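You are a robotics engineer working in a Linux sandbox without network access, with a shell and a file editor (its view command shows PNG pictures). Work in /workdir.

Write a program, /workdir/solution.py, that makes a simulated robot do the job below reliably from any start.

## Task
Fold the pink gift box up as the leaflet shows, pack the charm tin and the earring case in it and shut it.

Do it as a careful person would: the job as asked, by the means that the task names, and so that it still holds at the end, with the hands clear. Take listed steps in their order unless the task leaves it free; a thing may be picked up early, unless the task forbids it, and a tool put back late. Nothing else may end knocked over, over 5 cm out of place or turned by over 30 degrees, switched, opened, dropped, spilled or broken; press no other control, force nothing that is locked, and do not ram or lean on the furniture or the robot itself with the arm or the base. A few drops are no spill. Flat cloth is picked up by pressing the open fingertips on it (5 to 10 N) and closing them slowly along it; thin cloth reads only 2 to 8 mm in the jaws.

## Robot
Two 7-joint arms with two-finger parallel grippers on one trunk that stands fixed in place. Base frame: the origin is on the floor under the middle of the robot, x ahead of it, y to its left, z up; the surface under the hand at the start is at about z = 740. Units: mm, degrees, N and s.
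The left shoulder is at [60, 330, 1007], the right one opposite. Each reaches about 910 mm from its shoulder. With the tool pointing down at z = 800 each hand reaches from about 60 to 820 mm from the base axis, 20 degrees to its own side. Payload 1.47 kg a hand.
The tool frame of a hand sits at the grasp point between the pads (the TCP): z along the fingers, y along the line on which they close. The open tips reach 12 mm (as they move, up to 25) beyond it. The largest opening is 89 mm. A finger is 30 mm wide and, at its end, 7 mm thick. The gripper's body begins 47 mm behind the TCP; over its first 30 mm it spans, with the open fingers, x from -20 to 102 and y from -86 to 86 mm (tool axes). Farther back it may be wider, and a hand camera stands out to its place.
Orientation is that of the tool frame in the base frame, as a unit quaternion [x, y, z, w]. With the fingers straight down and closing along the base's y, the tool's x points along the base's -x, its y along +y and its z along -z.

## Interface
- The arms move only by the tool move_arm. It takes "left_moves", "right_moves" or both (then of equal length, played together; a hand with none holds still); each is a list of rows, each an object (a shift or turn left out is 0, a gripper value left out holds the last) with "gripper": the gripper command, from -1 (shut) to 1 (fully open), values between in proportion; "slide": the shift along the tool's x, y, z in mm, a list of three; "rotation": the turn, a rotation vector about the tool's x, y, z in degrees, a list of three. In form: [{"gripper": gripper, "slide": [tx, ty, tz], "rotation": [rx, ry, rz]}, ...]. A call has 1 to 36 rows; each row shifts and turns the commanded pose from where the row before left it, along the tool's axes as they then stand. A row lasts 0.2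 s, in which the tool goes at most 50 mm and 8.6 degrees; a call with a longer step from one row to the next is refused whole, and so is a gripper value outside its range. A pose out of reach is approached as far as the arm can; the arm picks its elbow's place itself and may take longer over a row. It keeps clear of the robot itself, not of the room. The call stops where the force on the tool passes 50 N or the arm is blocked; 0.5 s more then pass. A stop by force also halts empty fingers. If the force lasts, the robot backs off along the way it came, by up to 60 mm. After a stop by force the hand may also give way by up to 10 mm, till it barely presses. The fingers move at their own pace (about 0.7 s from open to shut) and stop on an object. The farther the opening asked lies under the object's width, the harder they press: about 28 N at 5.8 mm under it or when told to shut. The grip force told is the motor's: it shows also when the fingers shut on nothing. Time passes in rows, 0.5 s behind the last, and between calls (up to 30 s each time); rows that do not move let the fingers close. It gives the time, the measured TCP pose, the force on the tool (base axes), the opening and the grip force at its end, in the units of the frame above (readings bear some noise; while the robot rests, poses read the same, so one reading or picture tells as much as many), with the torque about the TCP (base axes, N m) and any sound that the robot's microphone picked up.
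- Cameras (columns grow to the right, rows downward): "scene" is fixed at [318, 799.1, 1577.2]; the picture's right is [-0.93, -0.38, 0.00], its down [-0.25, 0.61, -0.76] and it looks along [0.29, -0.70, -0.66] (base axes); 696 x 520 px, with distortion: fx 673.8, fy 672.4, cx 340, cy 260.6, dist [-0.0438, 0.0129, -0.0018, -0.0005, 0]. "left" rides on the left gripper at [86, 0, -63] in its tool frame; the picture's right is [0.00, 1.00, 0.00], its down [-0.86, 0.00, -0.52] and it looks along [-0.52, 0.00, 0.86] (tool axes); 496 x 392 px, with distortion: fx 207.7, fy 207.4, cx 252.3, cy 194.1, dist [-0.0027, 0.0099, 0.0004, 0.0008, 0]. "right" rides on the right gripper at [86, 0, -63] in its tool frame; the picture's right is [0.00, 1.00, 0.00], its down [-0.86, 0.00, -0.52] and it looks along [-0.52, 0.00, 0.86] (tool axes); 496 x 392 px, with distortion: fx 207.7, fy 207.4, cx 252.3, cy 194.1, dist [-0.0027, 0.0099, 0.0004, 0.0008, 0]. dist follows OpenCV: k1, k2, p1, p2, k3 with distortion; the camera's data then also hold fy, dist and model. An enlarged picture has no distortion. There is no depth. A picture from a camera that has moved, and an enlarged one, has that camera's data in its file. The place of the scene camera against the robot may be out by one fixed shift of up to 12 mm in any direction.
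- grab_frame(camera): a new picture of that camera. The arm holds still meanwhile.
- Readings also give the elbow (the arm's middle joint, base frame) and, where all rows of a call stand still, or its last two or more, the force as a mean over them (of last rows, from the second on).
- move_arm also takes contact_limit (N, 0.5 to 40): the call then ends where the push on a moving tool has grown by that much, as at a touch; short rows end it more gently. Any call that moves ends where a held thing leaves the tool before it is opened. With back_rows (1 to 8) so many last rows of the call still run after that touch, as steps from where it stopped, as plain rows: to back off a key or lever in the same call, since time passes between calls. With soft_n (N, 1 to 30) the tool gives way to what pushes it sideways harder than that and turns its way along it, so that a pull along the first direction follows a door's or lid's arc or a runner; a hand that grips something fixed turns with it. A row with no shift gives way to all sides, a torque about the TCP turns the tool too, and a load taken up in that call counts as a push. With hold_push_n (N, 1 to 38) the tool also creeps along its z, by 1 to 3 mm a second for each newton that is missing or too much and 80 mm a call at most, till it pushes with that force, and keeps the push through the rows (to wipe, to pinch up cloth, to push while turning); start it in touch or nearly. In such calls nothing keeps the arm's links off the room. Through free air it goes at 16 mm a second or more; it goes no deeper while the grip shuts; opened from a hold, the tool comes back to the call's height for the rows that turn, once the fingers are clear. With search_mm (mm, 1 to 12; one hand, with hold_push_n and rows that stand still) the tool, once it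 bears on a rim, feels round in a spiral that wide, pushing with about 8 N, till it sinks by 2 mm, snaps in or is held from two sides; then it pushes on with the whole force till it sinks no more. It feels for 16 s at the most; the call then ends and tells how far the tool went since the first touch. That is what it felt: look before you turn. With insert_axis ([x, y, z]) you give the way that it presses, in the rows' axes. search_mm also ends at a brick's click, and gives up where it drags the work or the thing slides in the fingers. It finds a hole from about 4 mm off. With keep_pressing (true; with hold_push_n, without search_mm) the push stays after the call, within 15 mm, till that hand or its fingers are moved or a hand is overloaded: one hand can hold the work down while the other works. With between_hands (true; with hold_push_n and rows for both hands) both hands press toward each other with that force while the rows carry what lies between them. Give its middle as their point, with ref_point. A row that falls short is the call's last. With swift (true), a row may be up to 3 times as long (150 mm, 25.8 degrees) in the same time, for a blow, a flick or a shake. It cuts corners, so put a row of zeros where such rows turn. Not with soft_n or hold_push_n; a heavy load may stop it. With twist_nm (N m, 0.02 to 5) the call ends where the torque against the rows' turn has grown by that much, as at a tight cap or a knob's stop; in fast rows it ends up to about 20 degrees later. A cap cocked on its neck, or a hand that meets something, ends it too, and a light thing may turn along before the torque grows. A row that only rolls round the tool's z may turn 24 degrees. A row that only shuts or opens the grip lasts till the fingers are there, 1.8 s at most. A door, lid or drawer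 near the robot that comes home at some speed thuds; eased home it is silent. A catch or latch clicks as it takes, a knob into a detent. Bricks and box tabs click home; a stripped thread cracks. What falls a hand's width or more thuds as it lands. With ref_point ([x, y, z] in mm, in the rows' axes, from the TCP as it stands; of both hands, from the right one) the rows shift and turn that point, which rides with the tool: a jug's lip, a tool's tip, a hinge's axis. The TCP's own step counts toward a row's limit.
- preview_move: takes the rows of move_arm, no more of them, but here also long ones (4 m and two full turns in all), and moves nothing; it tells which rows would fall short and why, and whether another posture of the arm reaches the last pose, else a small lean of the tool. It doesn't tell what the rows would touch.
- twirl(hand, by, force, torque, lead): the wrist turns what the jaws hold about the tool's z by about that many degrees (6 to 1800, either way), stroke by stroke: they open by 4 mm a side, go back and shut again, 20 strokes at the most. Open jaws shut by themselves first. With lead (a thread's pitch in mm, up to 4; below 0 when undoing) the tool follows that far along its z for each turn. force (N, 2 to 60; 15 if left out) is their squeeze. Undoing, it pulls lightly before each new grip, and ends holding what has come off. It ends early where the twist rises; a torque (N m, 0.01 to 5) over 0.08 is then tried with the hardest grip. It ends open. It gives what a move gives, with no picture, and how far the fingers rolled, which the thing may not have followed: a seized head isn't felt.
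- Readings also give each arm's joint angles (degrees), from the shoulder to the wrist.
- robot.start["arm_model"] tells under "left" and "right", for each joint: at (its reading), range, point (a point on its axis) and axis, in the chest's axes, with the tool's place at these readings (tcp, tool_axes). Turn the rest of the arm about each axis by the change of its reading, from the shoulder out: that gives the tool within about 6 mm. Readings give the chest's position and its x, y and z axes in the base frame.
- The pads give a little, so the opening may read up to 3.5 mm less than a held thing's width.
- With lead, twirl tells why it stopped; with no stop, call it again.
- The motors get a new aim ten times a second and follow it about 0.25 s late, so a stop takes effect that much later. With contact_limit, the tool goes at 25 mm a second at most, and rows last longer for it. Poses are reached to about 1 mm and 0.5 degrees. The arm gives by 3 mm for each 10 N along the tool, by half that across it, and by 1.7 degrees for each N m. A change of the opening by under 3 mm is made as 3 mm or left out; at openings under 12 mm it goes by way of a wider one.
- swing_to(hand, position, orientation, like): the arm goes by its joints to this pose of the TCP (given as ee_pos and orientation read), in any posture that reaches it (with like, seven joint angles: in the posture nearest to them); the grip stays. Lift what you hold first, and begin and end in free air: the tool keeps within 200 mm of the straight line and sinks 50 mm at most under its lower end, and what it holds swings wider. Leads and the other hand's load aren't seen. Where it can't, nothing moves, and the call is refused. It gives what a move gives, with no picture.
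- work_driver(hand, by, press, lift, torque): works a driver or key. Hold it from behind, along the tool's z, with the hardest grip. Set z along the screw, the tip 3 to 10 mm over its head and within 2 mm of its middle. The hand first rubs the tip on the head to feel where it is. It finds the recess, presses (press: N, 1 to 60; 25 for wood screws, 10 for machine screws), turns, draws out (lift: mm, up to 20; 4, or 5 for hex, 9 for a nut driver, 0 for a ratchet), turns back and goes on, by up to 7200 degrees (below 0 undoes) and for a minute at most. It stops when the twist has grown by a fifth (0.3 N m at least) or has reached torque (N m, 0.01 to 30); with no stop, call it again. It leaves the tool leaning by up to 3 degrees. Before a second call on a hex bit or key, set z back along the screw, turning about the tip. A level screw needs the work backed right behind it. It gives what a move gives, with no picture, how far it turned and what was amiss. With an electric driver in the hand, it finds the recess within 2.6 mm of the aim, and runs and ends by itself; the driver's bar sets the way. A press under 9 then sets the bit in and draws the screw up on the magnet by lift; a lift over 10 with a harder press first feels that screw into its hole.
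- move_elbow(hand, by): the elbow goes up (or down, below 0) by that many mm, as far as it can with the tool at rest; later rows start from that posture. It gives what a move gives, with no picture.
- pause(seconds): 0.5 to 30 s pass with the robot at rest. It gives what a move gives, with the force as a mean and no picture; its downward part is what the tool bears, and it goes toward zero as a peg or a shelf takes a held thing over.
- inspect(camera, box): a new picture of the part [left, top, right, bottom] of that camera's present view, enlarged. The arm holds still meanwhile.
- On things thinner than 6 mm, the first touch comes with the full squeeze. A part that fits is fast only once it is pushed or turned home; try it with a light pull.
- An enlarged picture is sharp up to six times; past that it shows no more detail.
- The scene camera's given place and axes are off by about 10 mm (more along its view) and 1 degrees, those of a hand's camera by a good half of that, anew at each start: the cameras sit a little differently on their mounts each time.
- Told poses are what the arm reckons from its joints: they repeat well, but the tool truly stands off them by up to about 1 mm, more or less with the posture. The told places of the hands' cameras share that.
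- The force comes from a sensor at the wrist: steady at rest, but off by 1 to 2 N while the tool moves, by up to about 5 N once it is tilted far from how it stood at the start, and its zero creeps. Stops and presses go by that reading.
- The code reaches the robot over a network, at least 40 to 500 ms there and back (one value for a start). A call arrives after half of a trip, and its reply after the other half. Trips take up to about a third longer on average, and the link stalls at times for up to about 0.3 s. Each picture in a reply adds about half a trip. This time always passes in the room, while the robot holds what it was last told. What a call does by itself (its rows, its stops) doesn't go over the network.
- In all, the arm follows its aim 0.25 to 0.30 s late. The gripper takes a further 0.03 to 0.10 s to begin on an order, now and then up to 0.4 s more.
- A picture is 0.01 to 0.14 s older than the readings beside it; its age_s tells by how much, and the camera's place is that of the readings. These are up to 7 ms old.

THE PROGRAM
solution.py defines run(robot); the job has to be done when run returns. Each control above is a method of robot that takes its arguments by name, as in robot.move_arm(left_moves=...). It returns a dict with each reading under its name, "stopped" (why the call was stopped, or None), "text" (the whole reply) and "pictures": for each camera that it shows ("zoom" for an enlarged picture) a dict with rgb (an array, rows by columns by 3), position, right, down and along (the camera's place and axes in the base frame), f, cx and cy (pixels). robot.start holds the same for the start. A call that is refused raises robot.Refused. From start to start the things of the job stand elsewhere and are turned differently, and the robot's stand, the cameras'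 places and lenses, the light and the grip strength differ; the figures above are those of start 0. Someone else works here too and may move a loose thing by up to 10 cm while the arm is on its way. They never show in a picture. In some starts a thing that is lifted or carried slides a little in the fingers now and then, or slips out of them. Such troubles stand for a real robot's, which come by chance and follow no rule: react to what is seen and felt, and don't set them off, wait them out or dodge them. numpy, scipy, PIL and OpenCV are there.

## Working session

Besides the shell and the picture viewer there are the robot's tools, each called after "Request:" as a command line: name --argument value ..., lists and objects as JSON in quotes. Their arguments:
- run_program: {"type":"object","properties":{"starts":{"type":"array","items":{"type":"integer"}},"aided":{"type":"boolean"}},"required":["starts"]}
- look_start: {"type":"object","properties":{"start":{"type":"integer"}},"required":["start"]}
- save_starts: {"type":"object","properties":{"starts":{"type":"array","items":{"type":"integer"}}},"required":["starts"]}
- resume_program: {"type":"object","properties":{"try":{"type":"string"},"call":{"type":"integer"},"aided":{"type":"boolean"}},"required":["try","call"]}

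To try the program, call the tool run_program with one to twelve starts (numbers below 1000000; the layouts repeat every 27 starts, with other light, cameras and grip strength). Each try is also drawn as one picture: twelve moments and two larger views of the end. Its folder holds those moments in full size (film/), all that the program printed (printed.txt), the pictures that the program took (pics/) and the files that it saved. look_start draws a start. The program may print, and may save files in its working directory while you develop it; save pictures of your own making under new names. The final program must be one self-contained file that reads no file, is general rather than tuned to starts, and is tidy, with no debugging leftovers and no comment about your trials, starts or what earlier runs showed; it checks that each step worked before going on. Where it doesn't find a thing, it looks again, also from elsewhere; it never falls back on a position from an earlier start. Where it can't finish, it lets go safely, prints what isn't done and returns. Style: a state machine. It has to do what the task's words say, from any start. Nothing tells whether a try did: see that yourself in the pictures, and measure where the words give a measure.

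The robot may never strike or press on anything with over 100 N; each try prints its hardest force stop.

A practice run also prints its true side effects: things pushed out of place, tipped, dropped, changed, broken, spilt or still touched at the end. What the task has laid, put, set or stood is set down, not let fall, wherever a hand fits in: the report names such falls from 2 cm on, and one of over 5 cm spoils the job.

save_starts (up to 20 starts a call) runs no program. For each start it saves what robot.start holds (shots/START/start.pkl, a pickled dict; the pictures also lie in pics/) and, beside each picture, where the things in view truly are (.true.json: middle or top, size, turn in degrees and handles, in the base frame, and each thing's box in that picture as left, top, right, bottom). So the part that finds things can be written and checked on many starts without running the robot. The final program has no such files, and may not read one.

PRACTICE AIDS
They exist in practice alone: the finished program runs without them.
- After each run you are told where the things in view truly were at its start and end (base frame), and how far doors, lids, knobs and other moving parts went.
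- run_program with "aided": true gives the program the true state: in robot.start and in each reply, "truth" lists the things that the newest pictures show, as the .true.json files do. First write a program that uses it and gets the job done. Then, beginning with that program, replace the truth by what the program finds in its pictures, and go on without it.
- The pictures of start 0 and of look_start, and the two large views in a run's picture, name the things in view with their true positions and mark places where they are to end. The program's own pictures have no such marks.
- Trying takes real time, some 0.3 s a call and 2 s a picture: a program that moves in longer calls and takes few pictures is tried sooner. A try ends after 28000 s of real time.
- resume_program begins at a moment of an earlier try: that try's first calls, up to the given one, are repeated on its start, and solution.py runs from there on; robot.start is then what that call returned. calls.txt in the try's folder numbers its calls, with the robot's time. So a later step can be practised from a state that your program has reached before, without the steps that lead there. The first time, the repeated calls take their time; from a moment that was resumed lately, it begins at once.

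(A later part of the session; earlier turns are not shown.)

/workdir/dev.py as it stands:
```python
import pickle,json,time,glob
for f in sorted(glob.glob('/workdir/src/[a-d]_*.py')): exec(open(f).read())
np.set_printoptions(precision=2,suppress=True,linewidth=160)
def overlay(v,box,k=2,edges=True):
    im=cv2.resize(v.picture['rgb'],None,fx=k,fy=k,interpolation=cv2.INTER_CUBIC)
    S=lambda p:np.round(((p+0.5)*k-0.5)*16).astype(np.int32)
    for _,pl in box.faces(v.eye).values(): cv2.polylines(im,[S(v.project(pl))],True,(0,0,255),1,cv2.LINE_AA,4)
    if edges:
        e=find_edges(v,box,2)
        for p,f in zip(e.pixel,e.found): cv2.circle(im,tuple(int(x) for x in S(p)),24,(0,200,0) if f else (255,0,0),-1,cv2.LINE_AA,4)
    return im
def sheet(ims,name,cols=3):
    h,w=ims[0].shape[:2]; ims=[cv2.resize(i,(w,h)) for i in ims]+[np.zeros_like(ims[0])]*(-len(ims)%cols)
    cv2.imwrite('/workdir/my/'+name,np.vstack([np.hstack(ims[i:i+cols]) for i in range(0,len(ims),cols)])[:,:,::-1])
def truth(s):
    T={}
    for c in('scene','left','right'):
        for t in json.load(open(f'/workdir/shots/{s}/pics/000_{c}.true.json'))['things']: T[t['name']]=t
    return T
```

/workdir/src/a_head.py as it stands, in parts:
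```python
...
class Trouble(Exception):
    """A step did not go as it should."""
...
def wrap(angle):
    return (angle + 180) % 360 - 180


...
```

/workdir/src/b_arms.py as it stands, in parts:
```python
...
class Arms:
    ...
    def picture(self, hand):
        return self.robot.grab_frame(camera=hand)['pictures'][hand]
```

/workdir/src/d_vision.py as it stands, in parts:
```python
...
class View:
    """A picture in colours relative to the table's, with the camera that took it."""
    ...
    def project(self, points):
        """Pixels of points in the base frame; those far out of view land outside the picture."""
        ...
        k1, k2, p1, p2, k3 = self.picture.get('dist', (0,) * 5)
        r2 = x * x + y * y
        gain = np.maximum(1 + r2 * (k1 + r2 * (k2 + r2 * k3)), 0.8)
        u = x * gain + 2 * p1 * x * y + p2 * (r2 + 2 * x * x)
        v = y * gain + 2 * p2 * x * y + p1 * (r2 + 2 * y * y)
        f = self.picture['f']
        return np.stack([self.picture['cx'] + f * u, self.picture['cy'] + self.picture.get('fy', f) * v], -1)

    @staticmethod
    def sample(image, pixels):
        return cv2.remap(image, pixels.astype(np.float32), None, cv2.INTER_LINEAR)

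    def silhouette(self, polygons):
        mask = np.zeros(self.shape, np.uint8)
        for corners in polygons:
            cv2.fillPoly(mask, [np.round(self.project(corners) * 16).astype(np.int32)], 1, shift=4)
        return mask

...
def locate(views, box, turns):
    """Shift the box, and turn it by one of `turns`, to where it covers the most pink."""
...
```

```bash
cd /workdir; for r in 013 014 015 016 017 018 019 020 021 022 023 024 025 033 034; do echo "## $r"; cat runs/${r}_start21/solution.py | grep -v "^import\|^from\|^sys\|^exec" | cut -c1-260; done | head -150
```

```text
## 013
def run(robot):
    j=Job(robot); b=j.b
    for h in SG: b.swing(h,*j.P((SG[h]*200,0,200),ori(Y))[:2])
    j.slide('right',(460,0),-90)
    j.side('right'); j.side('left')
    for f in(-1,1): j.ear('left',f)
    j.go('left',[j.P((-140,0,90),ori(-X))])
    j.go('right',[j.rise('right',90),j.P((140,0,90),ori(X))])
    j.hold('left',-45,0,n=14)
    for f in(-1,1): j.ear('right',f)
    b.grab('scene')
## 014
def run(robot):
    j=Job(robot); b=j.b
    for h in SG: b.swing(h,*j.P((SG[h]*200,0,200),ori(Y))[:2])
    def drag(R,g,e,depth,step,x0=40,n=3,d=12,tag=''):
        j.find()
        j.go('right',[j.P((x0,30,40),R,g,e),j.P((x0,30,8),R,g,e),j.P((x0,30,8),R,g,e)])
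        j.go('right',[j.P((x0,30,T-depth),R,g,e)],step=3)
        for i in range(n):
            j.go('right',[j.P((x0,30-d*(i+1),T-depth),R,g,e)],step=step); 
            if i: j.say(tag,'right')
        j.go('right',[j.rise('right',40)])
    drag(ori(Y),-1,TIP,8,3,0,tag='closed free')
    drag(ori(Y),1,12,8,3,0,tag='open free')
    drag(ori(Y),1,12,8,-1*-12,0,d=-12,tag='open fast back')
    j.go('right',[j.P((140,0,90),ori(X),-1)]); j.find()
    j.hold('left',-45,0,n=40)
    drag(ori(X),-1,TIP,4,3,55,tag='held')
    drag(ori(X,(0,20)),-1,TIP,2,3,55,tag='held tilt')
    drag(ori(X,(0,-20)),-1,TIP,2,3,55,tag='held tilt-')
## 015
def run(robot):
    j=Job(robot); b=j.b
    for h in SG: b.swing(h,*j.P((SG[h]*200,0,200),ori(Y))[:2])
    j.slide('right',(460,0),-90)
    j.side('right'); j.side('left')
    for f in(-1,1): j.ear('left',f)
    j.go('left',[j.P((-140,0,90),ori(-X))])
    j.go('right',[j.rise('right',90),j.P((140,0,90),ori(X))])
    j.hold('left',-45,0,n=14)
    for f in(-1,1): j.ear('right',f)
    j.go('left',[j.rise('left',100)]); j.say('end')
    b.grab('scene')
## 016
def run(robot):
    j=Job(robot); b=j.b
    j.squeeze_sides(); j.find()
    j.hold('left',-48,20,n=22)
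    j.front('right')
    j.go('left',[j.rise('left',100)]); j.say('end')
    b.grab('scene')
## 017
def run(robot):
    j=Job(robot); b=j.b; h='right'; ims=[]
    for a in np.arange(10,61,10):
        j.go(h,[j.finger(h,15,on_corner(*chain(90,a,5,35),25),25,52)]+STILL*2); j.say(f'top{a}',h)
        A={k:b.truth[k]['now'] for k in('front wall','wall top','inner wall')}
        C,n=chain(*A.values(),0); t=j.tip(h)[1:]; w=b.last['right_width']; c,sn=cs(25)
        print('   w',w,'gap',np.array([(t+(w/2+u)*np.array([c,sn])+v*np.array([-sn,c])-C)@n for u,v in((0,0),(6.3,0),(13.3,8.5))]))
        ims.append(b.zoom('right',(120,130,400,392))['rgb'])
    sheet(ims,'s1.jpg')
## 018
def run(robot):
    j=Job(robot); b=j.b; h='right'; ims=[]
    j.raise_front('right')
    j.clamp('left')
    ims=[b.grab('right')['rgb'],b.grab('left')['rgb']]
    sheet(ims,'s1.jpg',2)
## 019
def run(robot):
    j=Job(robot); b=j.b; h='right'; ims=[]
    j.roll('right',ims=ims)
    sheet(ims,'s1.jpg',3)
## 020
def run(robot):
    j=Job(robot); b=j.b; h='right'; ims=[]
    for g in (6,):
        j.go(h,[(None,None,-1)]*3); j.say(f'pinch {b.last["right_width"]} {b.last["right_gripper_force"]}',h)
        for i in range(6):
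            p,R=b.cmd[h]; r=j.go(h,[(p-Z*2.5,R)]+STILL*2); j.say('down',h)
    j.go(h,[(None,None,gcmd(30))]*4); j.say('open',h)
    j.go(h,[(None,None,gcmd(60))]*4); j.say('open',h)
    print(r['text'][:700])
## 021
def run(robot):
    j=Job(robot); b=j.b; h='right'; ims=[]
    j.go(h,[(None,None,gcmd(13))]*3); j.say(f'pinch {b.last["right_width"]} {b.last["right_gripper_force"]}',h)
    h='left'; R=ori(-X,(-22,0))
    j.go(h,[j.rise(h,100)]); j.go(h,[j.P((-70,50,100),R,-1),j.P((-50,-61,90),R),j.P((-50,-61,68),R)]); j.say('over',h)
    z0=j.tip(h)[2]
    for i in range(8):
        p,R=b.cmd[h]; r=j.go(h,[(p-Z*3,R)]+STILL*2); j.say('down',h)
        if j.F(h)[2]>28: break
    j.go(h,[j.rise(h,100)]); j.say('up',h)
    h='right'
    j.go(h,[(None,None,gcmd(30))]*4); j.say('open',h)
    j.go(h,[(None,None,gcmd(60))]*4); j.say('open',h)
## 022
def run(robot):
    j=Job(robot); j.only='FW WT IW LS RS'; b=j.b; h='right'; ims=[]
    j.go(h,[(None,None,gcmd(7))]*1); j.say(f'pinch {b.last["right_width"]} {b.last["right_gripper_force"]}',h)
    h='left'; R=ori(-X,(-22,0))
    j.go(h,[j.rise(h,100)]); j.go(h,[j.P((-70,50,100),R,-1),j.P((-50,-61,90),R),j.P((-50,-61,65),R)]); j.say('over',h)
    z0=j.tip(h)[2]
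    for i in range(10):
        p,R=b.cmd[h]; r=j.go(h,[(p-Z*3,R)]+STILL*2); j.say('down',h)
        if j.F(h)[2]>36: break
    j.go(h,[j.rise(h,100)]); j.say('up',h)
    h='right'
    j.go(h,[(None,None,gcmd(30))]*4); j.say('open',h)
    j.go(h,[(None,None,gcmd(60))]*4); j.say('open',h)
## 023
def run(robot):
    j=Job(robot); j.only='BW LID LLW RLW LF'; b=j.b; h='right'; ims=[]
    j.go(h,[j.rise(h,100)])
    j.go('left',[j.P((-100,100,100),ori(-X))])
    j.wing('right')
    j.go('left',[j.rise('left',90)])
    j.wing('left')
    j.go('right',[j.rise('right',100)])
    j.go('left',[j.P((-200,150,150),ori(-X))])
    j.turn('right',(520,-90),0)
    j.say('end')
    b.grab('scene')
## 024
def run(robot):
    j=Job(robot); j.only='BW LID LLW RLW LF'; b=j.b; h='right'; ims=[]
    j.go(h,[j.rise(h,100)])
    j.go('left',[j.P((-100,100,100),ori(-X))])
    j.wing('right')
    j.go('left',[j.rise('left',90)])
    j.wing('left')
    j.go('right',[j.rise('right',100)])
    j.go('left',[j.P((-200,150,150),ori(-X))])
    j.turn('right',(520,-90),0)
    j.flap()
    j.go('right',[j.rise('right',100)])
    j.say('end')
    b.grab('scene')
## 025
def run(robot):
    j=Job(robot); j.only='BW LID LLW RLW LF'; b=j.b; h='right'; ims=[]
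    j.go(h,[j.rise(h,100)])
    j.go('left',[j.P((-100,100,100),ori(-X))])
    j.wing('right')
    j.go('left',[j.rise('left',90)])
    j.wing('left')
    j.go('right',[j.rise('right',100)])
```

```bash
cd /workdir; for r in 020 021 022 034; do echo "## $r"; cat runs/${r}_start21/printed.txt | cut -c1-200; done
```

```text
## 020
1 pinch 9.1 11.4 r[ 15.2 -63.7 18.8] F[0.4 2.6 1.9] oF[0. 0.3 5.1] box(0,0,1) y-90 FW=90 IW=111 LBE=80 LFE=90 LS=90 RBE=78 RFE=90 RS=90 WT=69
2 down r[ 15.1 -63.7 18.7] F[ 3. -1.  9.9] oF[0.1 0.7 4.8] box(0,0,1) y-90 FW=90 IW=111 LBE=80 LFE=90 LS=90 RBE=78 RFE=90 RS=90 WT=69
3 down r[ 15. -63.6 18.3] F[ 3.9 -2.4 13.7] oF[0.1 0.8 4.7] box(0,0,1) y-90 FW=90 IW=111 LBE=80 LFE=90 LS=90 RBE=78 RFE=90 RS=90 WT=69
4 down r[ 14.7 -63.5 16.6] F[ 4.1 -3.3 16.2] oF[0.1 0.9 4.7] box(0,0,1) y-90 FW=90 IW=111 LBE=80 LFE=90 LS=90 RBE=78 RFE=90 RS=90 WT=69
5 down r[ 14.6 -63.5 16.5] F[ 4.8 -5.3 21.6] oF[0.1 1.1 4.5] box(0,0,1) y-90 FW=90 IW=111 LBE=80 LFE=90 LS=90 RBE=78 RFE=90 RS=90 WT=70
6 down r[ 14.5 -63.5 16.4] F[ 5.3 -5.3 25.2] oF[0.1 1.3 4.5] box(0,0,1) y-90 FW=90 IW=110 LBE=80 LFE=90 LS=90 RBE=78 RFE=90 RS=90 WT=70
7 down r[ 14.1 -63.6 13.9] F[ 5.4 -5.3 25.6] oF[0. 1.2 4.5] box(0,0,1) y-90 FW=90 IW=109 LBE=80 LFE=90 LS=90 RBE=78 RFE=90 RS=90 WT=71
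8 open r[ 14.2 -63.4 14.5] F[0.3 0.7 0.8] oF[-0.1 0.7 5.2] box(1,-1,1) y-90 FW=88 IW=100 LBE=78 LFE=90 LS=90 RBE=77 RFE=90 RS=90 WT=63
9 open r[ 14.2 -63.3 17.9] F[0.3 0.3 0.5] oF[-0.1 0.7 5.2] box(1,-1,1) y-90 FW=86 IW=89 LBE=78 LFE=89 LS=90 RBE=76 RFE=89 RS=90 WT=56
time_s: 191.9
left_ee_pos: [546.5, 10.8, 795.3]
left_orientation: [0.994, 0.001, -0.107, -0.003]
left_ft_force: [1.2, 0.0, 4.6]
left_mean force: [1.25, 0.0, 4.5]
left_moment: [-0.01, -0.03, -0.01]
left_width: 59.3
left_gripper_force: 0.1
left_joint angles: [25.6, 41.3, 7.1, 85.7, 1.7, 63.9, 30.6]
left_elbow: [267.1, 224.0, 1192.9]
right_ee_pos: [408.4, -4.2, 778.7]
right_orientation: [-0.707, 0.708, 0.002, 0.002]
right_ft_force: [-5.2, -5.3, 25.3]
right_mean force: [-5.31, -5.36, 25.6]
right_moment: [-0.02, 0.21, -0.04]
right_width: 9.1
right_gripper_force: 21.5
right_joint angles: [-98.2, -24.7, 141.3, 126.0, 26.1, 37.0, 114.5]
right_elbow: [115.2, -177.0, 1256.0]
right joints allow a turn 
## 021
1 pinch 13.3 0.9 r[ 15.4 -63.3 17.5] F[0.3 2.3 1.1] oF[0. 0.3 5. ] box(0,0,1) y-90 FW=90 IW=108 LBE=80 LS=90 RBE=78 RFE=90 RS=90 WT=69
3 over l[-50.8 -61.6 66.6] F[ 0.3 -0.3 0.4] oF[ 0.3 -0.5 0.5] box(-0,-3,1) y-90 FW=89 IW=106 LBE=79 LS=88 RBE=77 RFE=90 RS=88 WT=67
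4 down l[-50.8 -61.7 63.2] F[ 0.4 -0.3 0.2] oF[ 0.4 0. -0.4] box(-0,-3,1) y-90 FW=89 IW=106 LBE=79 LS=88 RBE=77 RFE=90 RS=88 WT=66
5 down l[-50.9 -61.1 61.2] F[-0.2 -0.1 2.4] oF[ 0.4 0.1 -0.5] box(-0,-3,1) y-90 FW=89 IW=106 LBE=79 LS=88 RBE=77 RFE=90 RS=88 WT=67
6 down l[-50.7 -61.1 60.6] F[-1.1 -0.3 7.2] oF[ 0.5 0.1 -0.6] box(-0,-3,1) y-90 FW=90 IW=106 LBE=79 LS=88 RBE=77 RFE=90 RS=88 WT=67
7 down l[-50.5 -60.7 59.4] F[-1.4 -1. 10.8] oF[ 0.5 0. -0.7] box(-0,-3,1) y-90 FW=89 IW=102 LBE=79 LS=88 RBE=77 RFE=90 RS=88 WT=72
8 down l[-50.4 -60.3 59. ] F[-3.1 -3.7 17.2] oF[ 0.5 0.4 -1.1] box(-0,-3,1) y-90 FW=90 IW=102 LBE=79 LS=88 RBE=77 RFE=90 RS=88 WT=72
9 down l[-50.4 -59.2 58.7] F[-4.6 -4.5 23.1] oF[ 0.6 1.2 -1.4] box(-0,-3,1) y-90 FW=90 IW=103 LBE=79 LS=88 RBE=77 RFE=91 RS=88 WT=70
10 down l[-50.4 -59.2 58.7] F[-3.9 -6.6 27.7] oF[ 0.6 2. -1.4] box(-0,-3,1) y-90 FW=90 IW=103 LBE=79 LS=88 RBE=77 RFE=91 RS=88 WT=70
11 down l[-50.4 -59.1 58.6] F[-5. -9.2 34.3] oF[ 0.6 2.4 -1.5] box(-0,-3,1) y-90 FW=90 IW=103 LBE=79 LS=88 RBE=77 RFE=91 RS=88 WT=70
12 up l[-51. -62.3 98.2] F[ 0.2 -0.2 0. ] oF[ 0.4 -0. -0.2] box(-0,-3,2) y-90 FW=89 IW=102 LBE=79 LS=88 RBE=77 RFE=90 RS=88 WT=71
13 open r[ 15.2 -63.8 18.1] F[0.3 0.7 0.8] oF[ 0.2 -0.1 0.1] box(-0,-10,1) y-90 FW=88 IW=91 LBE=79 LS=87 RBE=77 RFE=89 RS=87 WT=60
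14 open r[ 15.3 -63.7 22.1] F[0.3 0.6 0.3] oF[ 0.2 -0.1 0.1] box(-0,-10,1) y-90 FW=87 IW=81 LBE=79 LS=86 RBE=77 RFE=89 RS=86 WT=53
## 022
1 pinch 9.1 11.4 r[ 15.2 -63.4 18.8] F[0.3 2.7 1.6] oF[0. 0.3 5. ] box(0,0,1) y-90 FW=90 IW=111 LS=90 RS=90 WT=69
3 over l[-50.7 -61.8 63.2] F[ 0.2 -0.3 0.2] oF[-0.1 -0.5 2.8] box(-0,-1,2) y-90 FW=90 IW=111 LS=90 RS=90 WT=69
4 down l[-50.9 -61.3 60.9] F[-0.5 -1.1 2.8] oF[ 0. -0.3 2.7] box(-0,-1,2) y-90 FW=90 IW=111 LS=90 RS=88 WT=69
5 down l[-50.9 -61.3 60.8] F[-1.3 -2.  6.9] oF[-0.1 -0.1 2.5] box(-0,-1,1) y-90 FW=90 IW=111 LS=89 RS=88 WT=69
6 down l[-50.7 -60.8 60.6] F[-2.8 -3.5 13.1] oF[-0.4 0.7 1.9] box(-0,-1,1) y-90 FW=90 IW=111 LS=89 RS=88 WT=69
7 down l[-51. -60.3 60.1] F[-3.8 -5.7 18.9] oF[-0.2 1.5 1.4] box(-0,-1,1) y-90 FW=90 IW=108 LS=88 RS=88 WT=73
8 down l[-51. -59.9 59.5] F[-5.1 -8.7 25.9] oF[-0.1 2.6 0.2] box(1,-1,1) y-90 FW=90 IW=103 LS=89 RS=89 WT=77
  !! 9 heard: click, click
9 down l[-51. -59.9 59.3] F[-6.3 -9.2 30.1] oF[-0.4 3. -0.4] box(1,-1,1) y-90 FW=90 IW=101 LS=89 RS=89 WT=80
10 down l[-50.8 -59.7 59. ] F[ -7.4 -11.7 36.8] oF[-0.5 3.4 -0.4] box(1,-1,1) y-90 FW=90 IW=99 LS=89 RS=89 WT=81
11 up l[-50.8 -61.3 99.1] F[ 0.3 -0.1 0.7] oF[-0. -0.1 -0.4] box(-0,-1,2) y-90 FW=90 IW=99 LS=89 RS=89 WT=82
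12 open r[ 15.2 -64.2 17.8] F[ 0.1 -0.1 -0.5] oF[ 0.2 -0.2 0.1] box(-0,-1,2) y-90 FW=90 IW=99 LS=89 RS=89 WT=80
13 open r[ 15.3 -64.2 21.5] F[ 0.2 -0.1 -0.5] oF[ 0.2 -0.3 0.1] box(-0,-1,2) y-90 FW=90 IW=99 LS=89 RS=89 WT=80
## 034
3 hold r[ -0.4 -73.5 50.1] F[-0.1 -0.2 22.7] oF[-0.3 -0.2 -0.1] box(0,0,3) y0 LLW=90 LF=60 RLW=90
5 ear l[61.7 22.9 20.4] F[-4.1 2.2 0.3] oF[ 0.6 -0.6 22.4] box(1,-1,2) y-1 LLW=90 LF=60 RLW=90
7 free l[ 68.3 107.2 85.1] F[-0.5 -0.3 -0.7] oF[ 0.7 -0.6 22.2] box(2,-1,2) y-1 LLW=90 LF=60 RLW=90
9 ear l[-61.4 23.4 22.1] F[ 3.3 2.1 -0.4] oF[-1. -2.3 23.3] box(-1,-2,2) y1 LLW=90 LF=60 RLW=90
11 free l[-68.8 106.1 85.6] F[-0.4 -0.7 0.1] oF[-0.9 -1.9 23.4] box(-1,-2,2) y1 LLW=90 LF=60 RLW=90
13 pinch 3.1 l[ -0.5 246.7 18.4] F[-0.7 -0.  0.2] oF[-0.7 -1.9 22.9] box(-1,-1,2) y1 LLW=90 LF=66 RLW=90
14 up l[ 0.5 152.6 164.3] F[1.7 1.3 0.6] oF[-0.4 -1.6 22.6] box(-2,-1,3) y1 BW=46 LLW=90 LID=14 LF=56 RLW=90
15 down l[ 0.2 230.  83.5] F[0.5 1.7 0.5] oF[-0.5 -1.8 22.7] box(-1,-1,1) y1 BW=20 LLW=90 LID=2 LF=59 RLW=90
16 free l[ -0.7 239.5 139.8] F[-0.3 -0.2 -0.7] oF[-0.3 -1.8 22.3] box(-1,-1,1) y1 BW=16 LLW=90 LF=59 RLW=90
17 behind l[ -0.2 228.7  8.7] F[0. 0.3 0.7] oF[-0.2 -1.4 22.2] box(-1,-1,1) y1 BW=16 LLW=90 LID=1 LF=75 RLW=90
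18 38 l[ -0.5 188.3 94.5] F[-0.7 -0.2 -0.3] oF[ 0.1 -2.8 21.6] box(-1,-1,4) y1 BW=36 LLW=90 LID=6 LF=60 RLW=90
19 up l[ -0.1 53.9 153.5] F[-0.4 -0.2 0.2] oF[ 0.3 -1.8 21.4] box(-1,-1,3) y1 BW=90 LLW=90 LID=8 LF=60 RLW=90
20 45 l[-0.3 29. 92.7] F[-0.1 -0.1 2. ] oF[ 0.5 -1.4 21.4] box(-1,-1,1) y1 BW=90 LLW=90 LID=43 LF=60 RLW=90
21 open l[-0.5 51.9 71.6] F[-0.2 -0.1 2.2] oF[ 0.4 -1.2 21.1] box(-1,-1,1) y1 BW=90 LLW=90 LID=44 LF=60 RLW=90
22 62 65.5 l[ 0.1 42.9 62.2] F[0. 0.1 1.8] oF[ 0.4 -1.8 21.3] box(-1,-1,1) y1 BW=90 LLW=90 LID=57 LF=60 RLW=90
23 let go r[ -0.5 -81.5 116.8] F[ 0. -0.5 -0.3] oF[-0.9 -0.2 1.9] box(-1,-1,1) y1 BW=90 LLW=90 LID=57 LF=60 RLW=90
24 tuck r[ -0.1 -63.1 67.9] F[ 0.3 -3. -0.5] oF[-1.1 3.  3. ] box(-1,0,1) y0 BW=87 LLW=90 LID=71 LF=103 RLW=90
24 l[ 0.9 41.7 51.2] F[-1.1 3.  3. ] oF[ 0.3 -3. -0.5] box(-1,0,1) y0 BW=87 LLW=90 LID=71 LF=103 RLW=90
  stop 25 stopped in row 3 (left hand): the held t
25 in r[ -0.6 -68.3 57.9] F[ 0. -2.5 -0.1] oF[-0.7 1.3 1.3] box(-1,-1,1) y0 BW=87 LLW=90 LID=78 LF=98 RLW=90
25 l[ 1.1 39.8 49.5] F[-0.7 1.3 1.3] oF[ 0. -2.5 -0.1] box(-1,-1,1) y0 BW=87 LLW=90 LID=78 LF=98 RLW=90
26 off r[ -0.2 -96.9 65.6] F[ 0.2 -0.3 -0.4] oF[-1.3 -0.2 1.4] box(-1,-3,1) y0 BW=86 LLW=90 LID=78 LF=94 RLW=90
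27 down l[ 0.5 38.7 47.2] F[-0.9 -0.3 2.4] oF[-0.1 -0.3 -0.4] box(-2,-4,1) y0 BW=87 LLW=90 LID=84 LF=93 RLW=90
28 down l[ 0.5 38.8 45.3] F[-0.4 0.2 3. ] oF[-0. -0.4 -0.5] box(-2,-4,1) y0 BW=88 LLW=90 LID=89 LF=90 RLW=90
29 down l[ 0.3 38.5 43.7] F[ 0. -0.8 3.3] oF[-0. -0.4 -0.5] box(-2,-3,1) y0 BW=88 LLW=90 LID=93 LF=87 RLW=90
30 down l[ 0.4 38. 41. ] F[-0.8 -0.4 4.7] oF[-0.1 -0.4 -0.5] box(-2,-3,1) y0 BW=88 LLW=90 LID=95 LF=85 RLW=90
31 free l[-0.1 44.4 98.4] F[-0.6 -0.2 0.4] oF[-0.1 -0.4 -0.5] box(-3,-2,1) y0 BW=88 LLW=90 LID=95 LF=84 RLW=90
32 end box(-3,-2,1) y0 BW=88 LLW=90 LID=95 LF=84 RLW=90
[87.7, 95.3, 84.4]
32 end box(-3,-2,1) y0 BW=88 LLW=90 LID=95 LF=84 RLW=90
[87.7, 95.3, 84.4]
32 end box(-3,-2,1) y0 BW=88 LLW=90 LID=95 LF=84 RLW=90
[87.7, 95.3, 84.4]
```

```bash
cd /workdir; cat > t5.py <<'E'
from dev import *
ims=[];n=0
for s in range(27):
    S=pickle.load(open(f'shots/{s}/start.pkl','rb')); T=truth(s)
    for name in('charm tin','earring case'):
        best=None
        for c in HANDS:
            v=View(c,S['pictures'][c]); p=v.project(np.array(T[name]['centre'])); d=np.linalg.norm(v.eye-T[name]['centre'])
            if 25<p[0]<470 and 25<p[1]<215 and (best is None or d<best[0]): best=(d,v,p)
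        if best:
            d,v,p=best; x,y=int(p[0]),int(p[1]); ims.append(cv2.resize(np.clip(v.colour[y-24:y+24,x-24:x+24]*200,0,255).astype(np.uint8),None,fx=3,fy=3,interpolation=cv2.INTER_NEAREST))
sheet(ims,'items.png',10)
E
python3 t5.py
```

```text
(no output)
```

View /workdir/my/items.png

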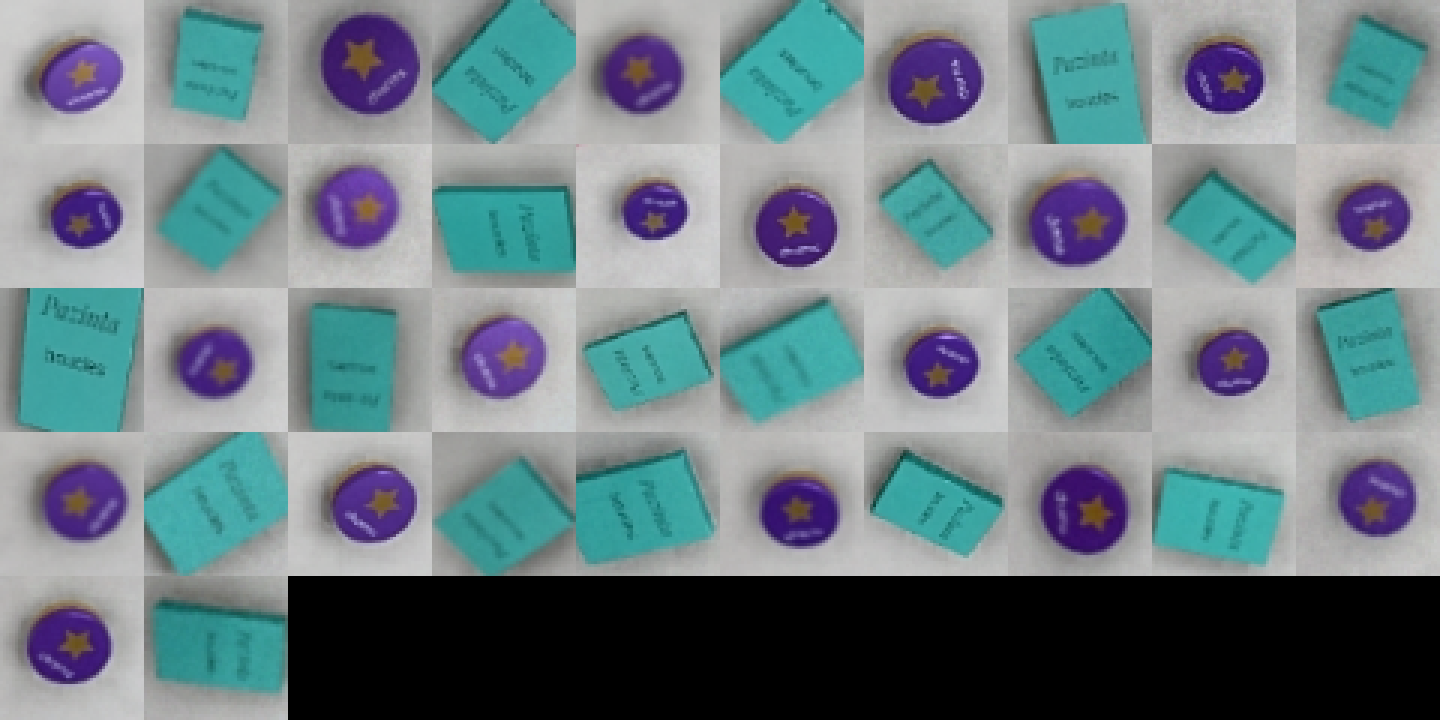

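```bash
cd /workdir; cat >> src/d_vision.py <<'E'
def table_edge(views):
    """The x of the table's near edge, where its even colour first changes toward the robot."""
    xs, ys = np.meshgrid(np.arange(500, 240, -2.0), np.arange(-400, 400, 4.0), indexing='ij')
    changes = []
    for view in views:
        pixels = view.project(np.stack([xs, ys, xs * 0 + TABLE], -1))
        colour = view.sample(view.colour, pixels)
        plain = (view.sample(view.evidence, pixels) < -0.99) & (np.ptp(colour, axis=-1) < 0.25)
        change = np.abs(np.log((colour[4:] + 0.02) / (colour[:-4] + 0.02))).max(axis=-1)
        changes.append(np.ma.masked_array(change, ~(plain[4:] & plain[:-4])))
    changes = np.ma.concatenate(changes, axis=1)
    change = np.ma.median(changes, axis=1).filled(0) * (changes.count(axis=1) > 25)
    first = np.argmax(change > max(0.4 * change.max(), 0.04))
    if change[first] <= 0.04:
        raise Trouble("the table's edge is not to be seen")
    return xs[first + np.argmax(change[first:first + 5]) + 2, 0]


def purple_or_gold(red, green, blue):
    purple = (blue - green > 0.2 * blue + 0.03) & (red > green) & (blue > red)
    return purple | ((green - blue > 0.3 * green + 0.02) & (red > green))


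def teal(red, green, blue):
    return (green - red > 0.3 * green + 0.02) & (blue > red)


Item = namedtuple('Item', 'name length width height has_colour')
TIN = Item('charm tin', 50, 50, 17, purple_or_gold)
CASE = Item('earring case', 70, 46, 17, teal)
Sighting = namedtuple('Sighting', 'p heading misfit')


def find_item(view, item, floor=0):
    """The middle of the item's foot and the heading of its length, or None if it is not in view."""
    mask = item.has_colour(*np.moveaxis(view.colour, -1, 0)).astype(np.uint8)
    mask = cv2.morphologyEx(mask, cv2.MORPH_CLOSE, np.ones((3, 3)))
    top, best = TABLE + floor + item.height, None
    for contour in cv2.findContours(mask, cv2.RETR_EXTERNAL, cv2.CHAIN_APPROX_NONE)[0]:
        if cv2.contourArea(contour) < 60:
            continue
        rays = view.rays(contour)
        if rays[:, 2].max() > -0.2:
            continue
        outline = (view.eye + rays * (top - view.eye[2]) / rays[:, 2:])[:, :2]
        hull = cv2.convexHull(outline.astype(np.float32))
        parallax = (view.eye[:2] - outline.mean(axis=0)) * item.height / (view.eye[2] - top + item.height)
        area, face = cv2.intersectConvexConvex(hull, hull - np.float32(parallax))
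        if area <= 0:
            continue
        (x, y), size, heading = cv2.minAreaRect(face)
        misfit = abs(max(size) - item.length) + abs(min(size) - item.width)
        if 250 < x < 850 and abs(y) < 620 and misfit < (best.misfit if best else 30):
            best = Sighting(np.array([x, y, TABLE + floor]), heading + 90 * (size[1] > size[0]), misfit)
    return best


E
python3 - <<'E'
s=open('/workdir/src/d_vision.py').read()
s=s.replace('''    @staticmethod
    def sample(''','''    def rays(self, pixels):
        f = self.picture['f']
        lens = np.array([[f, 0, self.picture['cx']], [0, self.picture.get('fy', f), self.picture['cy']], [0, 0, 1]])
        ideal = cv2.undistortPoints(pixels.astype(float), lens, np.array(self.picture.get('dist', (0.0,) * 5)))
        return cv2.convertPointsToHomogeneous(ideal)[:, 0] @ self.axes.T

    @staticmethod
    def sample(''')
open('/workdir/src/d_vision.py','w').write(s)
E
cat > t6.py <<'E'
from dev import *
for s in range(27):
    S=pickle.load(open(f'shots/{s}/start.pkl','rb')); T=truth(s); V=[View(c,S['pictures'][c]) for c in('scene',)+HANDS]
    t=T['pink gift box']; b=locate(V[:1],Box(500,0,0),np.arange(0,360,5)); b2=locate(V,Box(500,0,0),np.arange(0,360,5))
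    o=f"{s} {np.array([b.x-t['centre'][0],b.y-t['centre'][1],wrap(b.yaw-t['yaw'])])} {np.array([b2.x-t['centre'][0],b2.y-t['centre'][1],wrap(b2.yaw-t['yaw'])])}"
    for it in(TIN,CASE):
        o+=' |'
        for v in V:
            f=find_item(v,it); o+=' -' if f is None else f" {np.linalg.norm(f.p[:2]-T[it.name]['centre'][:2]):.0f}/{f.misfit:.0f}"+(f"/{(f.heading-T[it.name]['yaw']+90)%180-90:.0f}" if it is CASE else '')
    print(o)
D=pickle.load(open('data/cal1.pkl','rb')); x,y,yaw,M=pickle.load(open('data/m1.pk','rb'))
V=[View(d[0],d[1],M[d[0]]) for d in D if d[1]['f']<300]
print(table_edge(V[:6]),table_edge([V[0],V[3]]))
for v in V: print([find_item(v,it) for it in(TIN,CASE)])
E
python3 t6.py
```

```text
0 [  7. -40.   1.] [ 3. -8.  1.] | 35/9 - 18/16 | 72/4/-90 - 9/7/89
1 [-9. -4.  2.] [-1.  0.  2.] | 10/14 15/14 13/30 | 3/6/-90 - 8/13/90
2 [ 44. -45.   1.] [-8. -1.  1.] | 49/22 6/16 - | 81/17/-89 10/19/-90 5/8/-90
3 [22.  0.  1.] [-2.  4.  1.] | 19/9 6/9 - | - - 3/6/-89
4 [ 11. -30.   1.] [-1. -6.  1.] | 16/5 6/12 - | - 10/14/89 2/3/89
5 [  4. -28.  -3.] [  4. -12.   2.] | 24/12 6/12 - | 45/10/88 - 8/6/89
6 [13. 13.  1.] [ 1. -3.  1.] | 14/20 4/14 4/28 | - - 4/10/-89
7 [  1. -43.  -2.] [-7. -7. -2.] | 41/23 7/18 5/21 | 50/14/-89 5/13/-89 6/7/89
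8 [-9. -7. -2.] [-5. -3. -2.] | 11/8 6/10 - | - - 6/10/-90
9 [ 9. 13.  1.] [1. 5. 1.] | 16/9 8/19 - | 18/11/-90 19/24/90 4/15/-90
10 [-3. -7. -3.] [ 1.  1. -3.] | 14/16 6/11 5/14 | - 5/11/90 3/8/89
11 [22. -4. -2.] [ 6.  0. -2.] | 26/10 3/14 16/30 | - - 9/11/-90
12 [-12.  11.   2.] [-4. 11.  2.] | 18/9 16/11 23/22 | 14/11/-88 - 4/8/90
13 [-12.  12.   1.] [-8.  0.  1.] | 15/12 2/14 - | - 11/14/89 5/4/90
14 [  0. -30.   1.] [ 0. -6.  1.] | 32/19 12/20 - | - - 5/14/90
15 [17. -1.  2.] [ 9. -9.  2.] | 19/11 3/12 28/20 | 19/15/89 10/11/90 8/9/89
16 [-9. -1. -1.] [-9. -1. -1.] | 4/9 3/13 - | 14/12/90 - 1/4/90
17 [-23. -28.  -1.] [-11.  -8.  -1.] | 27/9 4/18 - | 53/11/89 2/15/-90 4/12/-89
18 [ -9. -20.   2.] [-5. -8.  2.] | 21/15 4/12 - | 32/13/-89 - 7/6/-90
19 [-4. -1. -1.] [-4. -1. -1.] | 4/11 4/14 - | 4/12/90 1/11/90 4/4/-90
20 [ 8. -3.  2.] [-4. -3.  2.] | 16/16 6/11 - | - - 2/5/-90
21 [-9. 13.  2.] [3. 1. 2.] | 9/14 6/15 17/13 | 24/23/-89 - 9/9/89
22 [ 13. -15.  -2.] [ 9. -7. -2.] | 14/8 8/20 - | - 14/12/89 10/7/-90
23 [ -8. -20.  -2.] [-4.  0. -2.] | 17/5 5/14 4/10 | 38/9/-90 2/17/-90 2/8/-90
24 [ -4. -11.   0.] [ 4. -3.  0.] | 13/10 3/11 10/12 | 12/6/-89 - 9/3/90
25 [ -4. -43.  -2.] [ 0. -3. -2.] | 42/11 6/16 2/18 | 61/8/-90 19/20/-89 5/14/88
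26 [ 5. 12.  0.] [-3.  0.  0.] | 18/6 4/14 2/15 | 13/13/-90 - 3/9/89
324.0 326.0
[Sighting(p=array([528.79, 279.4 , 740.  ]), heading=172.47610473632812, misfit=12.788951873779297), None]
[None, Sighting(p=array([ 482.58, -343.17,  740.  ]), heading=123.06026840209961, misfit=17.677608489990234)]
[Sighting(p=array([526.85, 277.22, 740.  ]), heading=138.19641876220703, misfit=27.092628479003906), None]
[Sighting(p=array([528.56, 277.45, 740.  ]), heading=74.03968811035156, misfit=12.45279312133789), Sighting(p=array([ 482.71, -341.94,  740.  ]), heading=122.33887481689453, misfit=12.880561828613281)]
[Sighting(p=array([529.66, 281.42, 740.  ]), heading=156.33944702148438, misfit=22.54495620727539), None]
[None, Sighting(p=array([ 483.09, -341.58,  740.  ]), heading=122.99293518066406, misfit=18.977954864501953)]
[None, None]
[None, None]
[None, None]
```

```bash
cd /workdir; python3 - <<'E'
s=open('/workdir/src/d_vision.py').read()
a=s.index('def purple_or_gold')
s=s[:a]+'''def purple(red, green, blue):
    return (blue - green > 0.17 * blue + 0.03) & (red > green) & (blue > red)


def gold(red, green, blue):
    return (green - blue > 0.25 * green + 0.02) & (red > green)


def teal(red, green, blue):
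    return (green - red > 0.25 * green + 0.02) & (blue > red)


ITEM_HEIGHT = 17.0
Item = namedtuple('Item', 'name length width faces')  # faces: a colour, and how far down the sides it goes
TIN = Item('charm tin', 50, 50, ((purple, 7), (gold, 10)))
CASE = Item('earring case', 70, 46, ((teal, 15),))
Sighting = namedtuple('Sighting', 'p heading misfit')


def find_item(view, item, floor=0):
    """The middle of the item's foot and the heading of its length, or None if it is not in view."""
    colours = np.moveaxis(cv2.resize(view.colour, None, fx=2, fy=2), -1, 0)
    top, best = TABLE + floor + ITEM_HEIGHT, None
    for has_colour, depth in item.faces:
        mask = cv2.morphologyEx(has_colour(*colours).astype(np.uint8), cv2.MORPH_CLOSE, np.ones((5, 5)))
        for contour in cv2.findContours(mask, cv2.RETR_EXTERNAL, cv2.CHAIN_APPROX_SIMPLE)[0]:
            rays = view.rays(contour / 2 - 0.25)
            if cv2.contourArea(contour) < 240 or rays[:, 2].max() > -0.2:
                continue
            hull = cv2.convexHull(np.float32(view.eye + rays * (top - view.eye[2]) / rays[:, 2:])[:, :2].copy())
            parallax = (view.eye[:2] - hull.mean(axis=0)) * depth / (view.eye[2] - top + depth)
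            area, face = cv2.intersectConvexConvex(hull, np.float32(hull - parallax))
            if area <= 0:
                continue
            (x, y), size, heading = cv2.minAreaRect(face)
            misfit = abs(max(size) - item.length) + abs(min(size) - item.width)
            if 250 < x < 850 and abs(y) < 620 and misfit < (best.misfit if best else 25):
                best = Sighting(np.array([x, y, TABLE + floor]), heading + 90 * (size[1] > size[0]), misfit)
    return best


'''
open('/workdir/src/d_vision.py','w').write(s)
E
python3 t6.py | cut -c1-200 | tail -22
```

```text
15 [17. -1.  2.] [ 9. -9.  2.] | 18/4 4/3 29/10 | 19/10/89 9/7/-90 8/7/89
16 [-9. -1. -1.] [-9. -1. -1.] | 3/2 6/4 - | 13/6/90 - 1/1/89
17 [-23. -28.  -1.] [-11.  -8.  -1.] | 25/1 2/4 - | 52/4/89 3/9/-90 4/8/-90
18 [ -9. -20.   2.] [-5. -8.  2.] | 19/2 2/1 - | 31/5/-89 - 8/3/90
19 [-4. -1. -1.] [-4. -1. -1.] | 3/2 3/5 - | 3/7/-89 2/6/89 4/3/-90
20 [ 8. -3.  2.] [-4. -3.  2.] | 13/5 7/1 - | - - 2/2/-90
21 [-9. 13.  2.] [3. 1. 2.] | 10/6 6/3 15/5 | 25/15/90 - 8/6/89
22 [ 13. -15.  -2.] [ 9. -7. -2.] | 13/1 6/4 - | - 13/6/-90 10/4/90
23 [ -8. -20.  -2.] [-4.  0. -2.] | 17/1 3/3 4/3 | 37/3/-90 1/11/-90 2/4/-90
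24 [ -4. -11.   0.] [ 4. -3.  0.] | 15/2 2/5 8/2 | 12/2/-89 - 8/2/90
25 [ -4. -43.  -2.] [ 0. -3. -2.] | 38/0 8/8 4/5 | 60/4/-90 20/13/-89 6/8/89
26 [ 5. 12.  0.] [-3.  0.  0.] | 17/1 7/4 4/6 | 13/7/-90 - 3/6/90
324.0 326.0
[Sighting(p=array([530.1 , 276.55, 740.  ]), heading=39.00876998901367, misfit=3.201030731201172), None]
[None, Sighting(p=array([ 482.62, -342.63,  740.  ]), heading=122.65027236938477, misfit=8.842338562011719)]
[Sighting(p=array([527.29, 272.97, 740.  ]), heading=136.42484283447266, misfit=12.347373962402344), None]
[Sighting(p=array([530.59, 275.64, 740.  ]), heading=168.1669464111328, misfit=3.506988525390625), Sighting(p=array([ 483.09, -341.38,  740.  ]), heading=122.72467422485352, misfit=8.647960662841797)]
[Sighting(p=array([530.68, 276.64, 740.  ]), heading=156.62340545654297, misfit=3.5261497497558594), None]
[None, Sighting(p=array([ 483.28, -340.6 ,  740.  ]), heading=122.94715118408203, misfit=11.414054870605469)]
[None, None]
[None, None]
[None, None]
```

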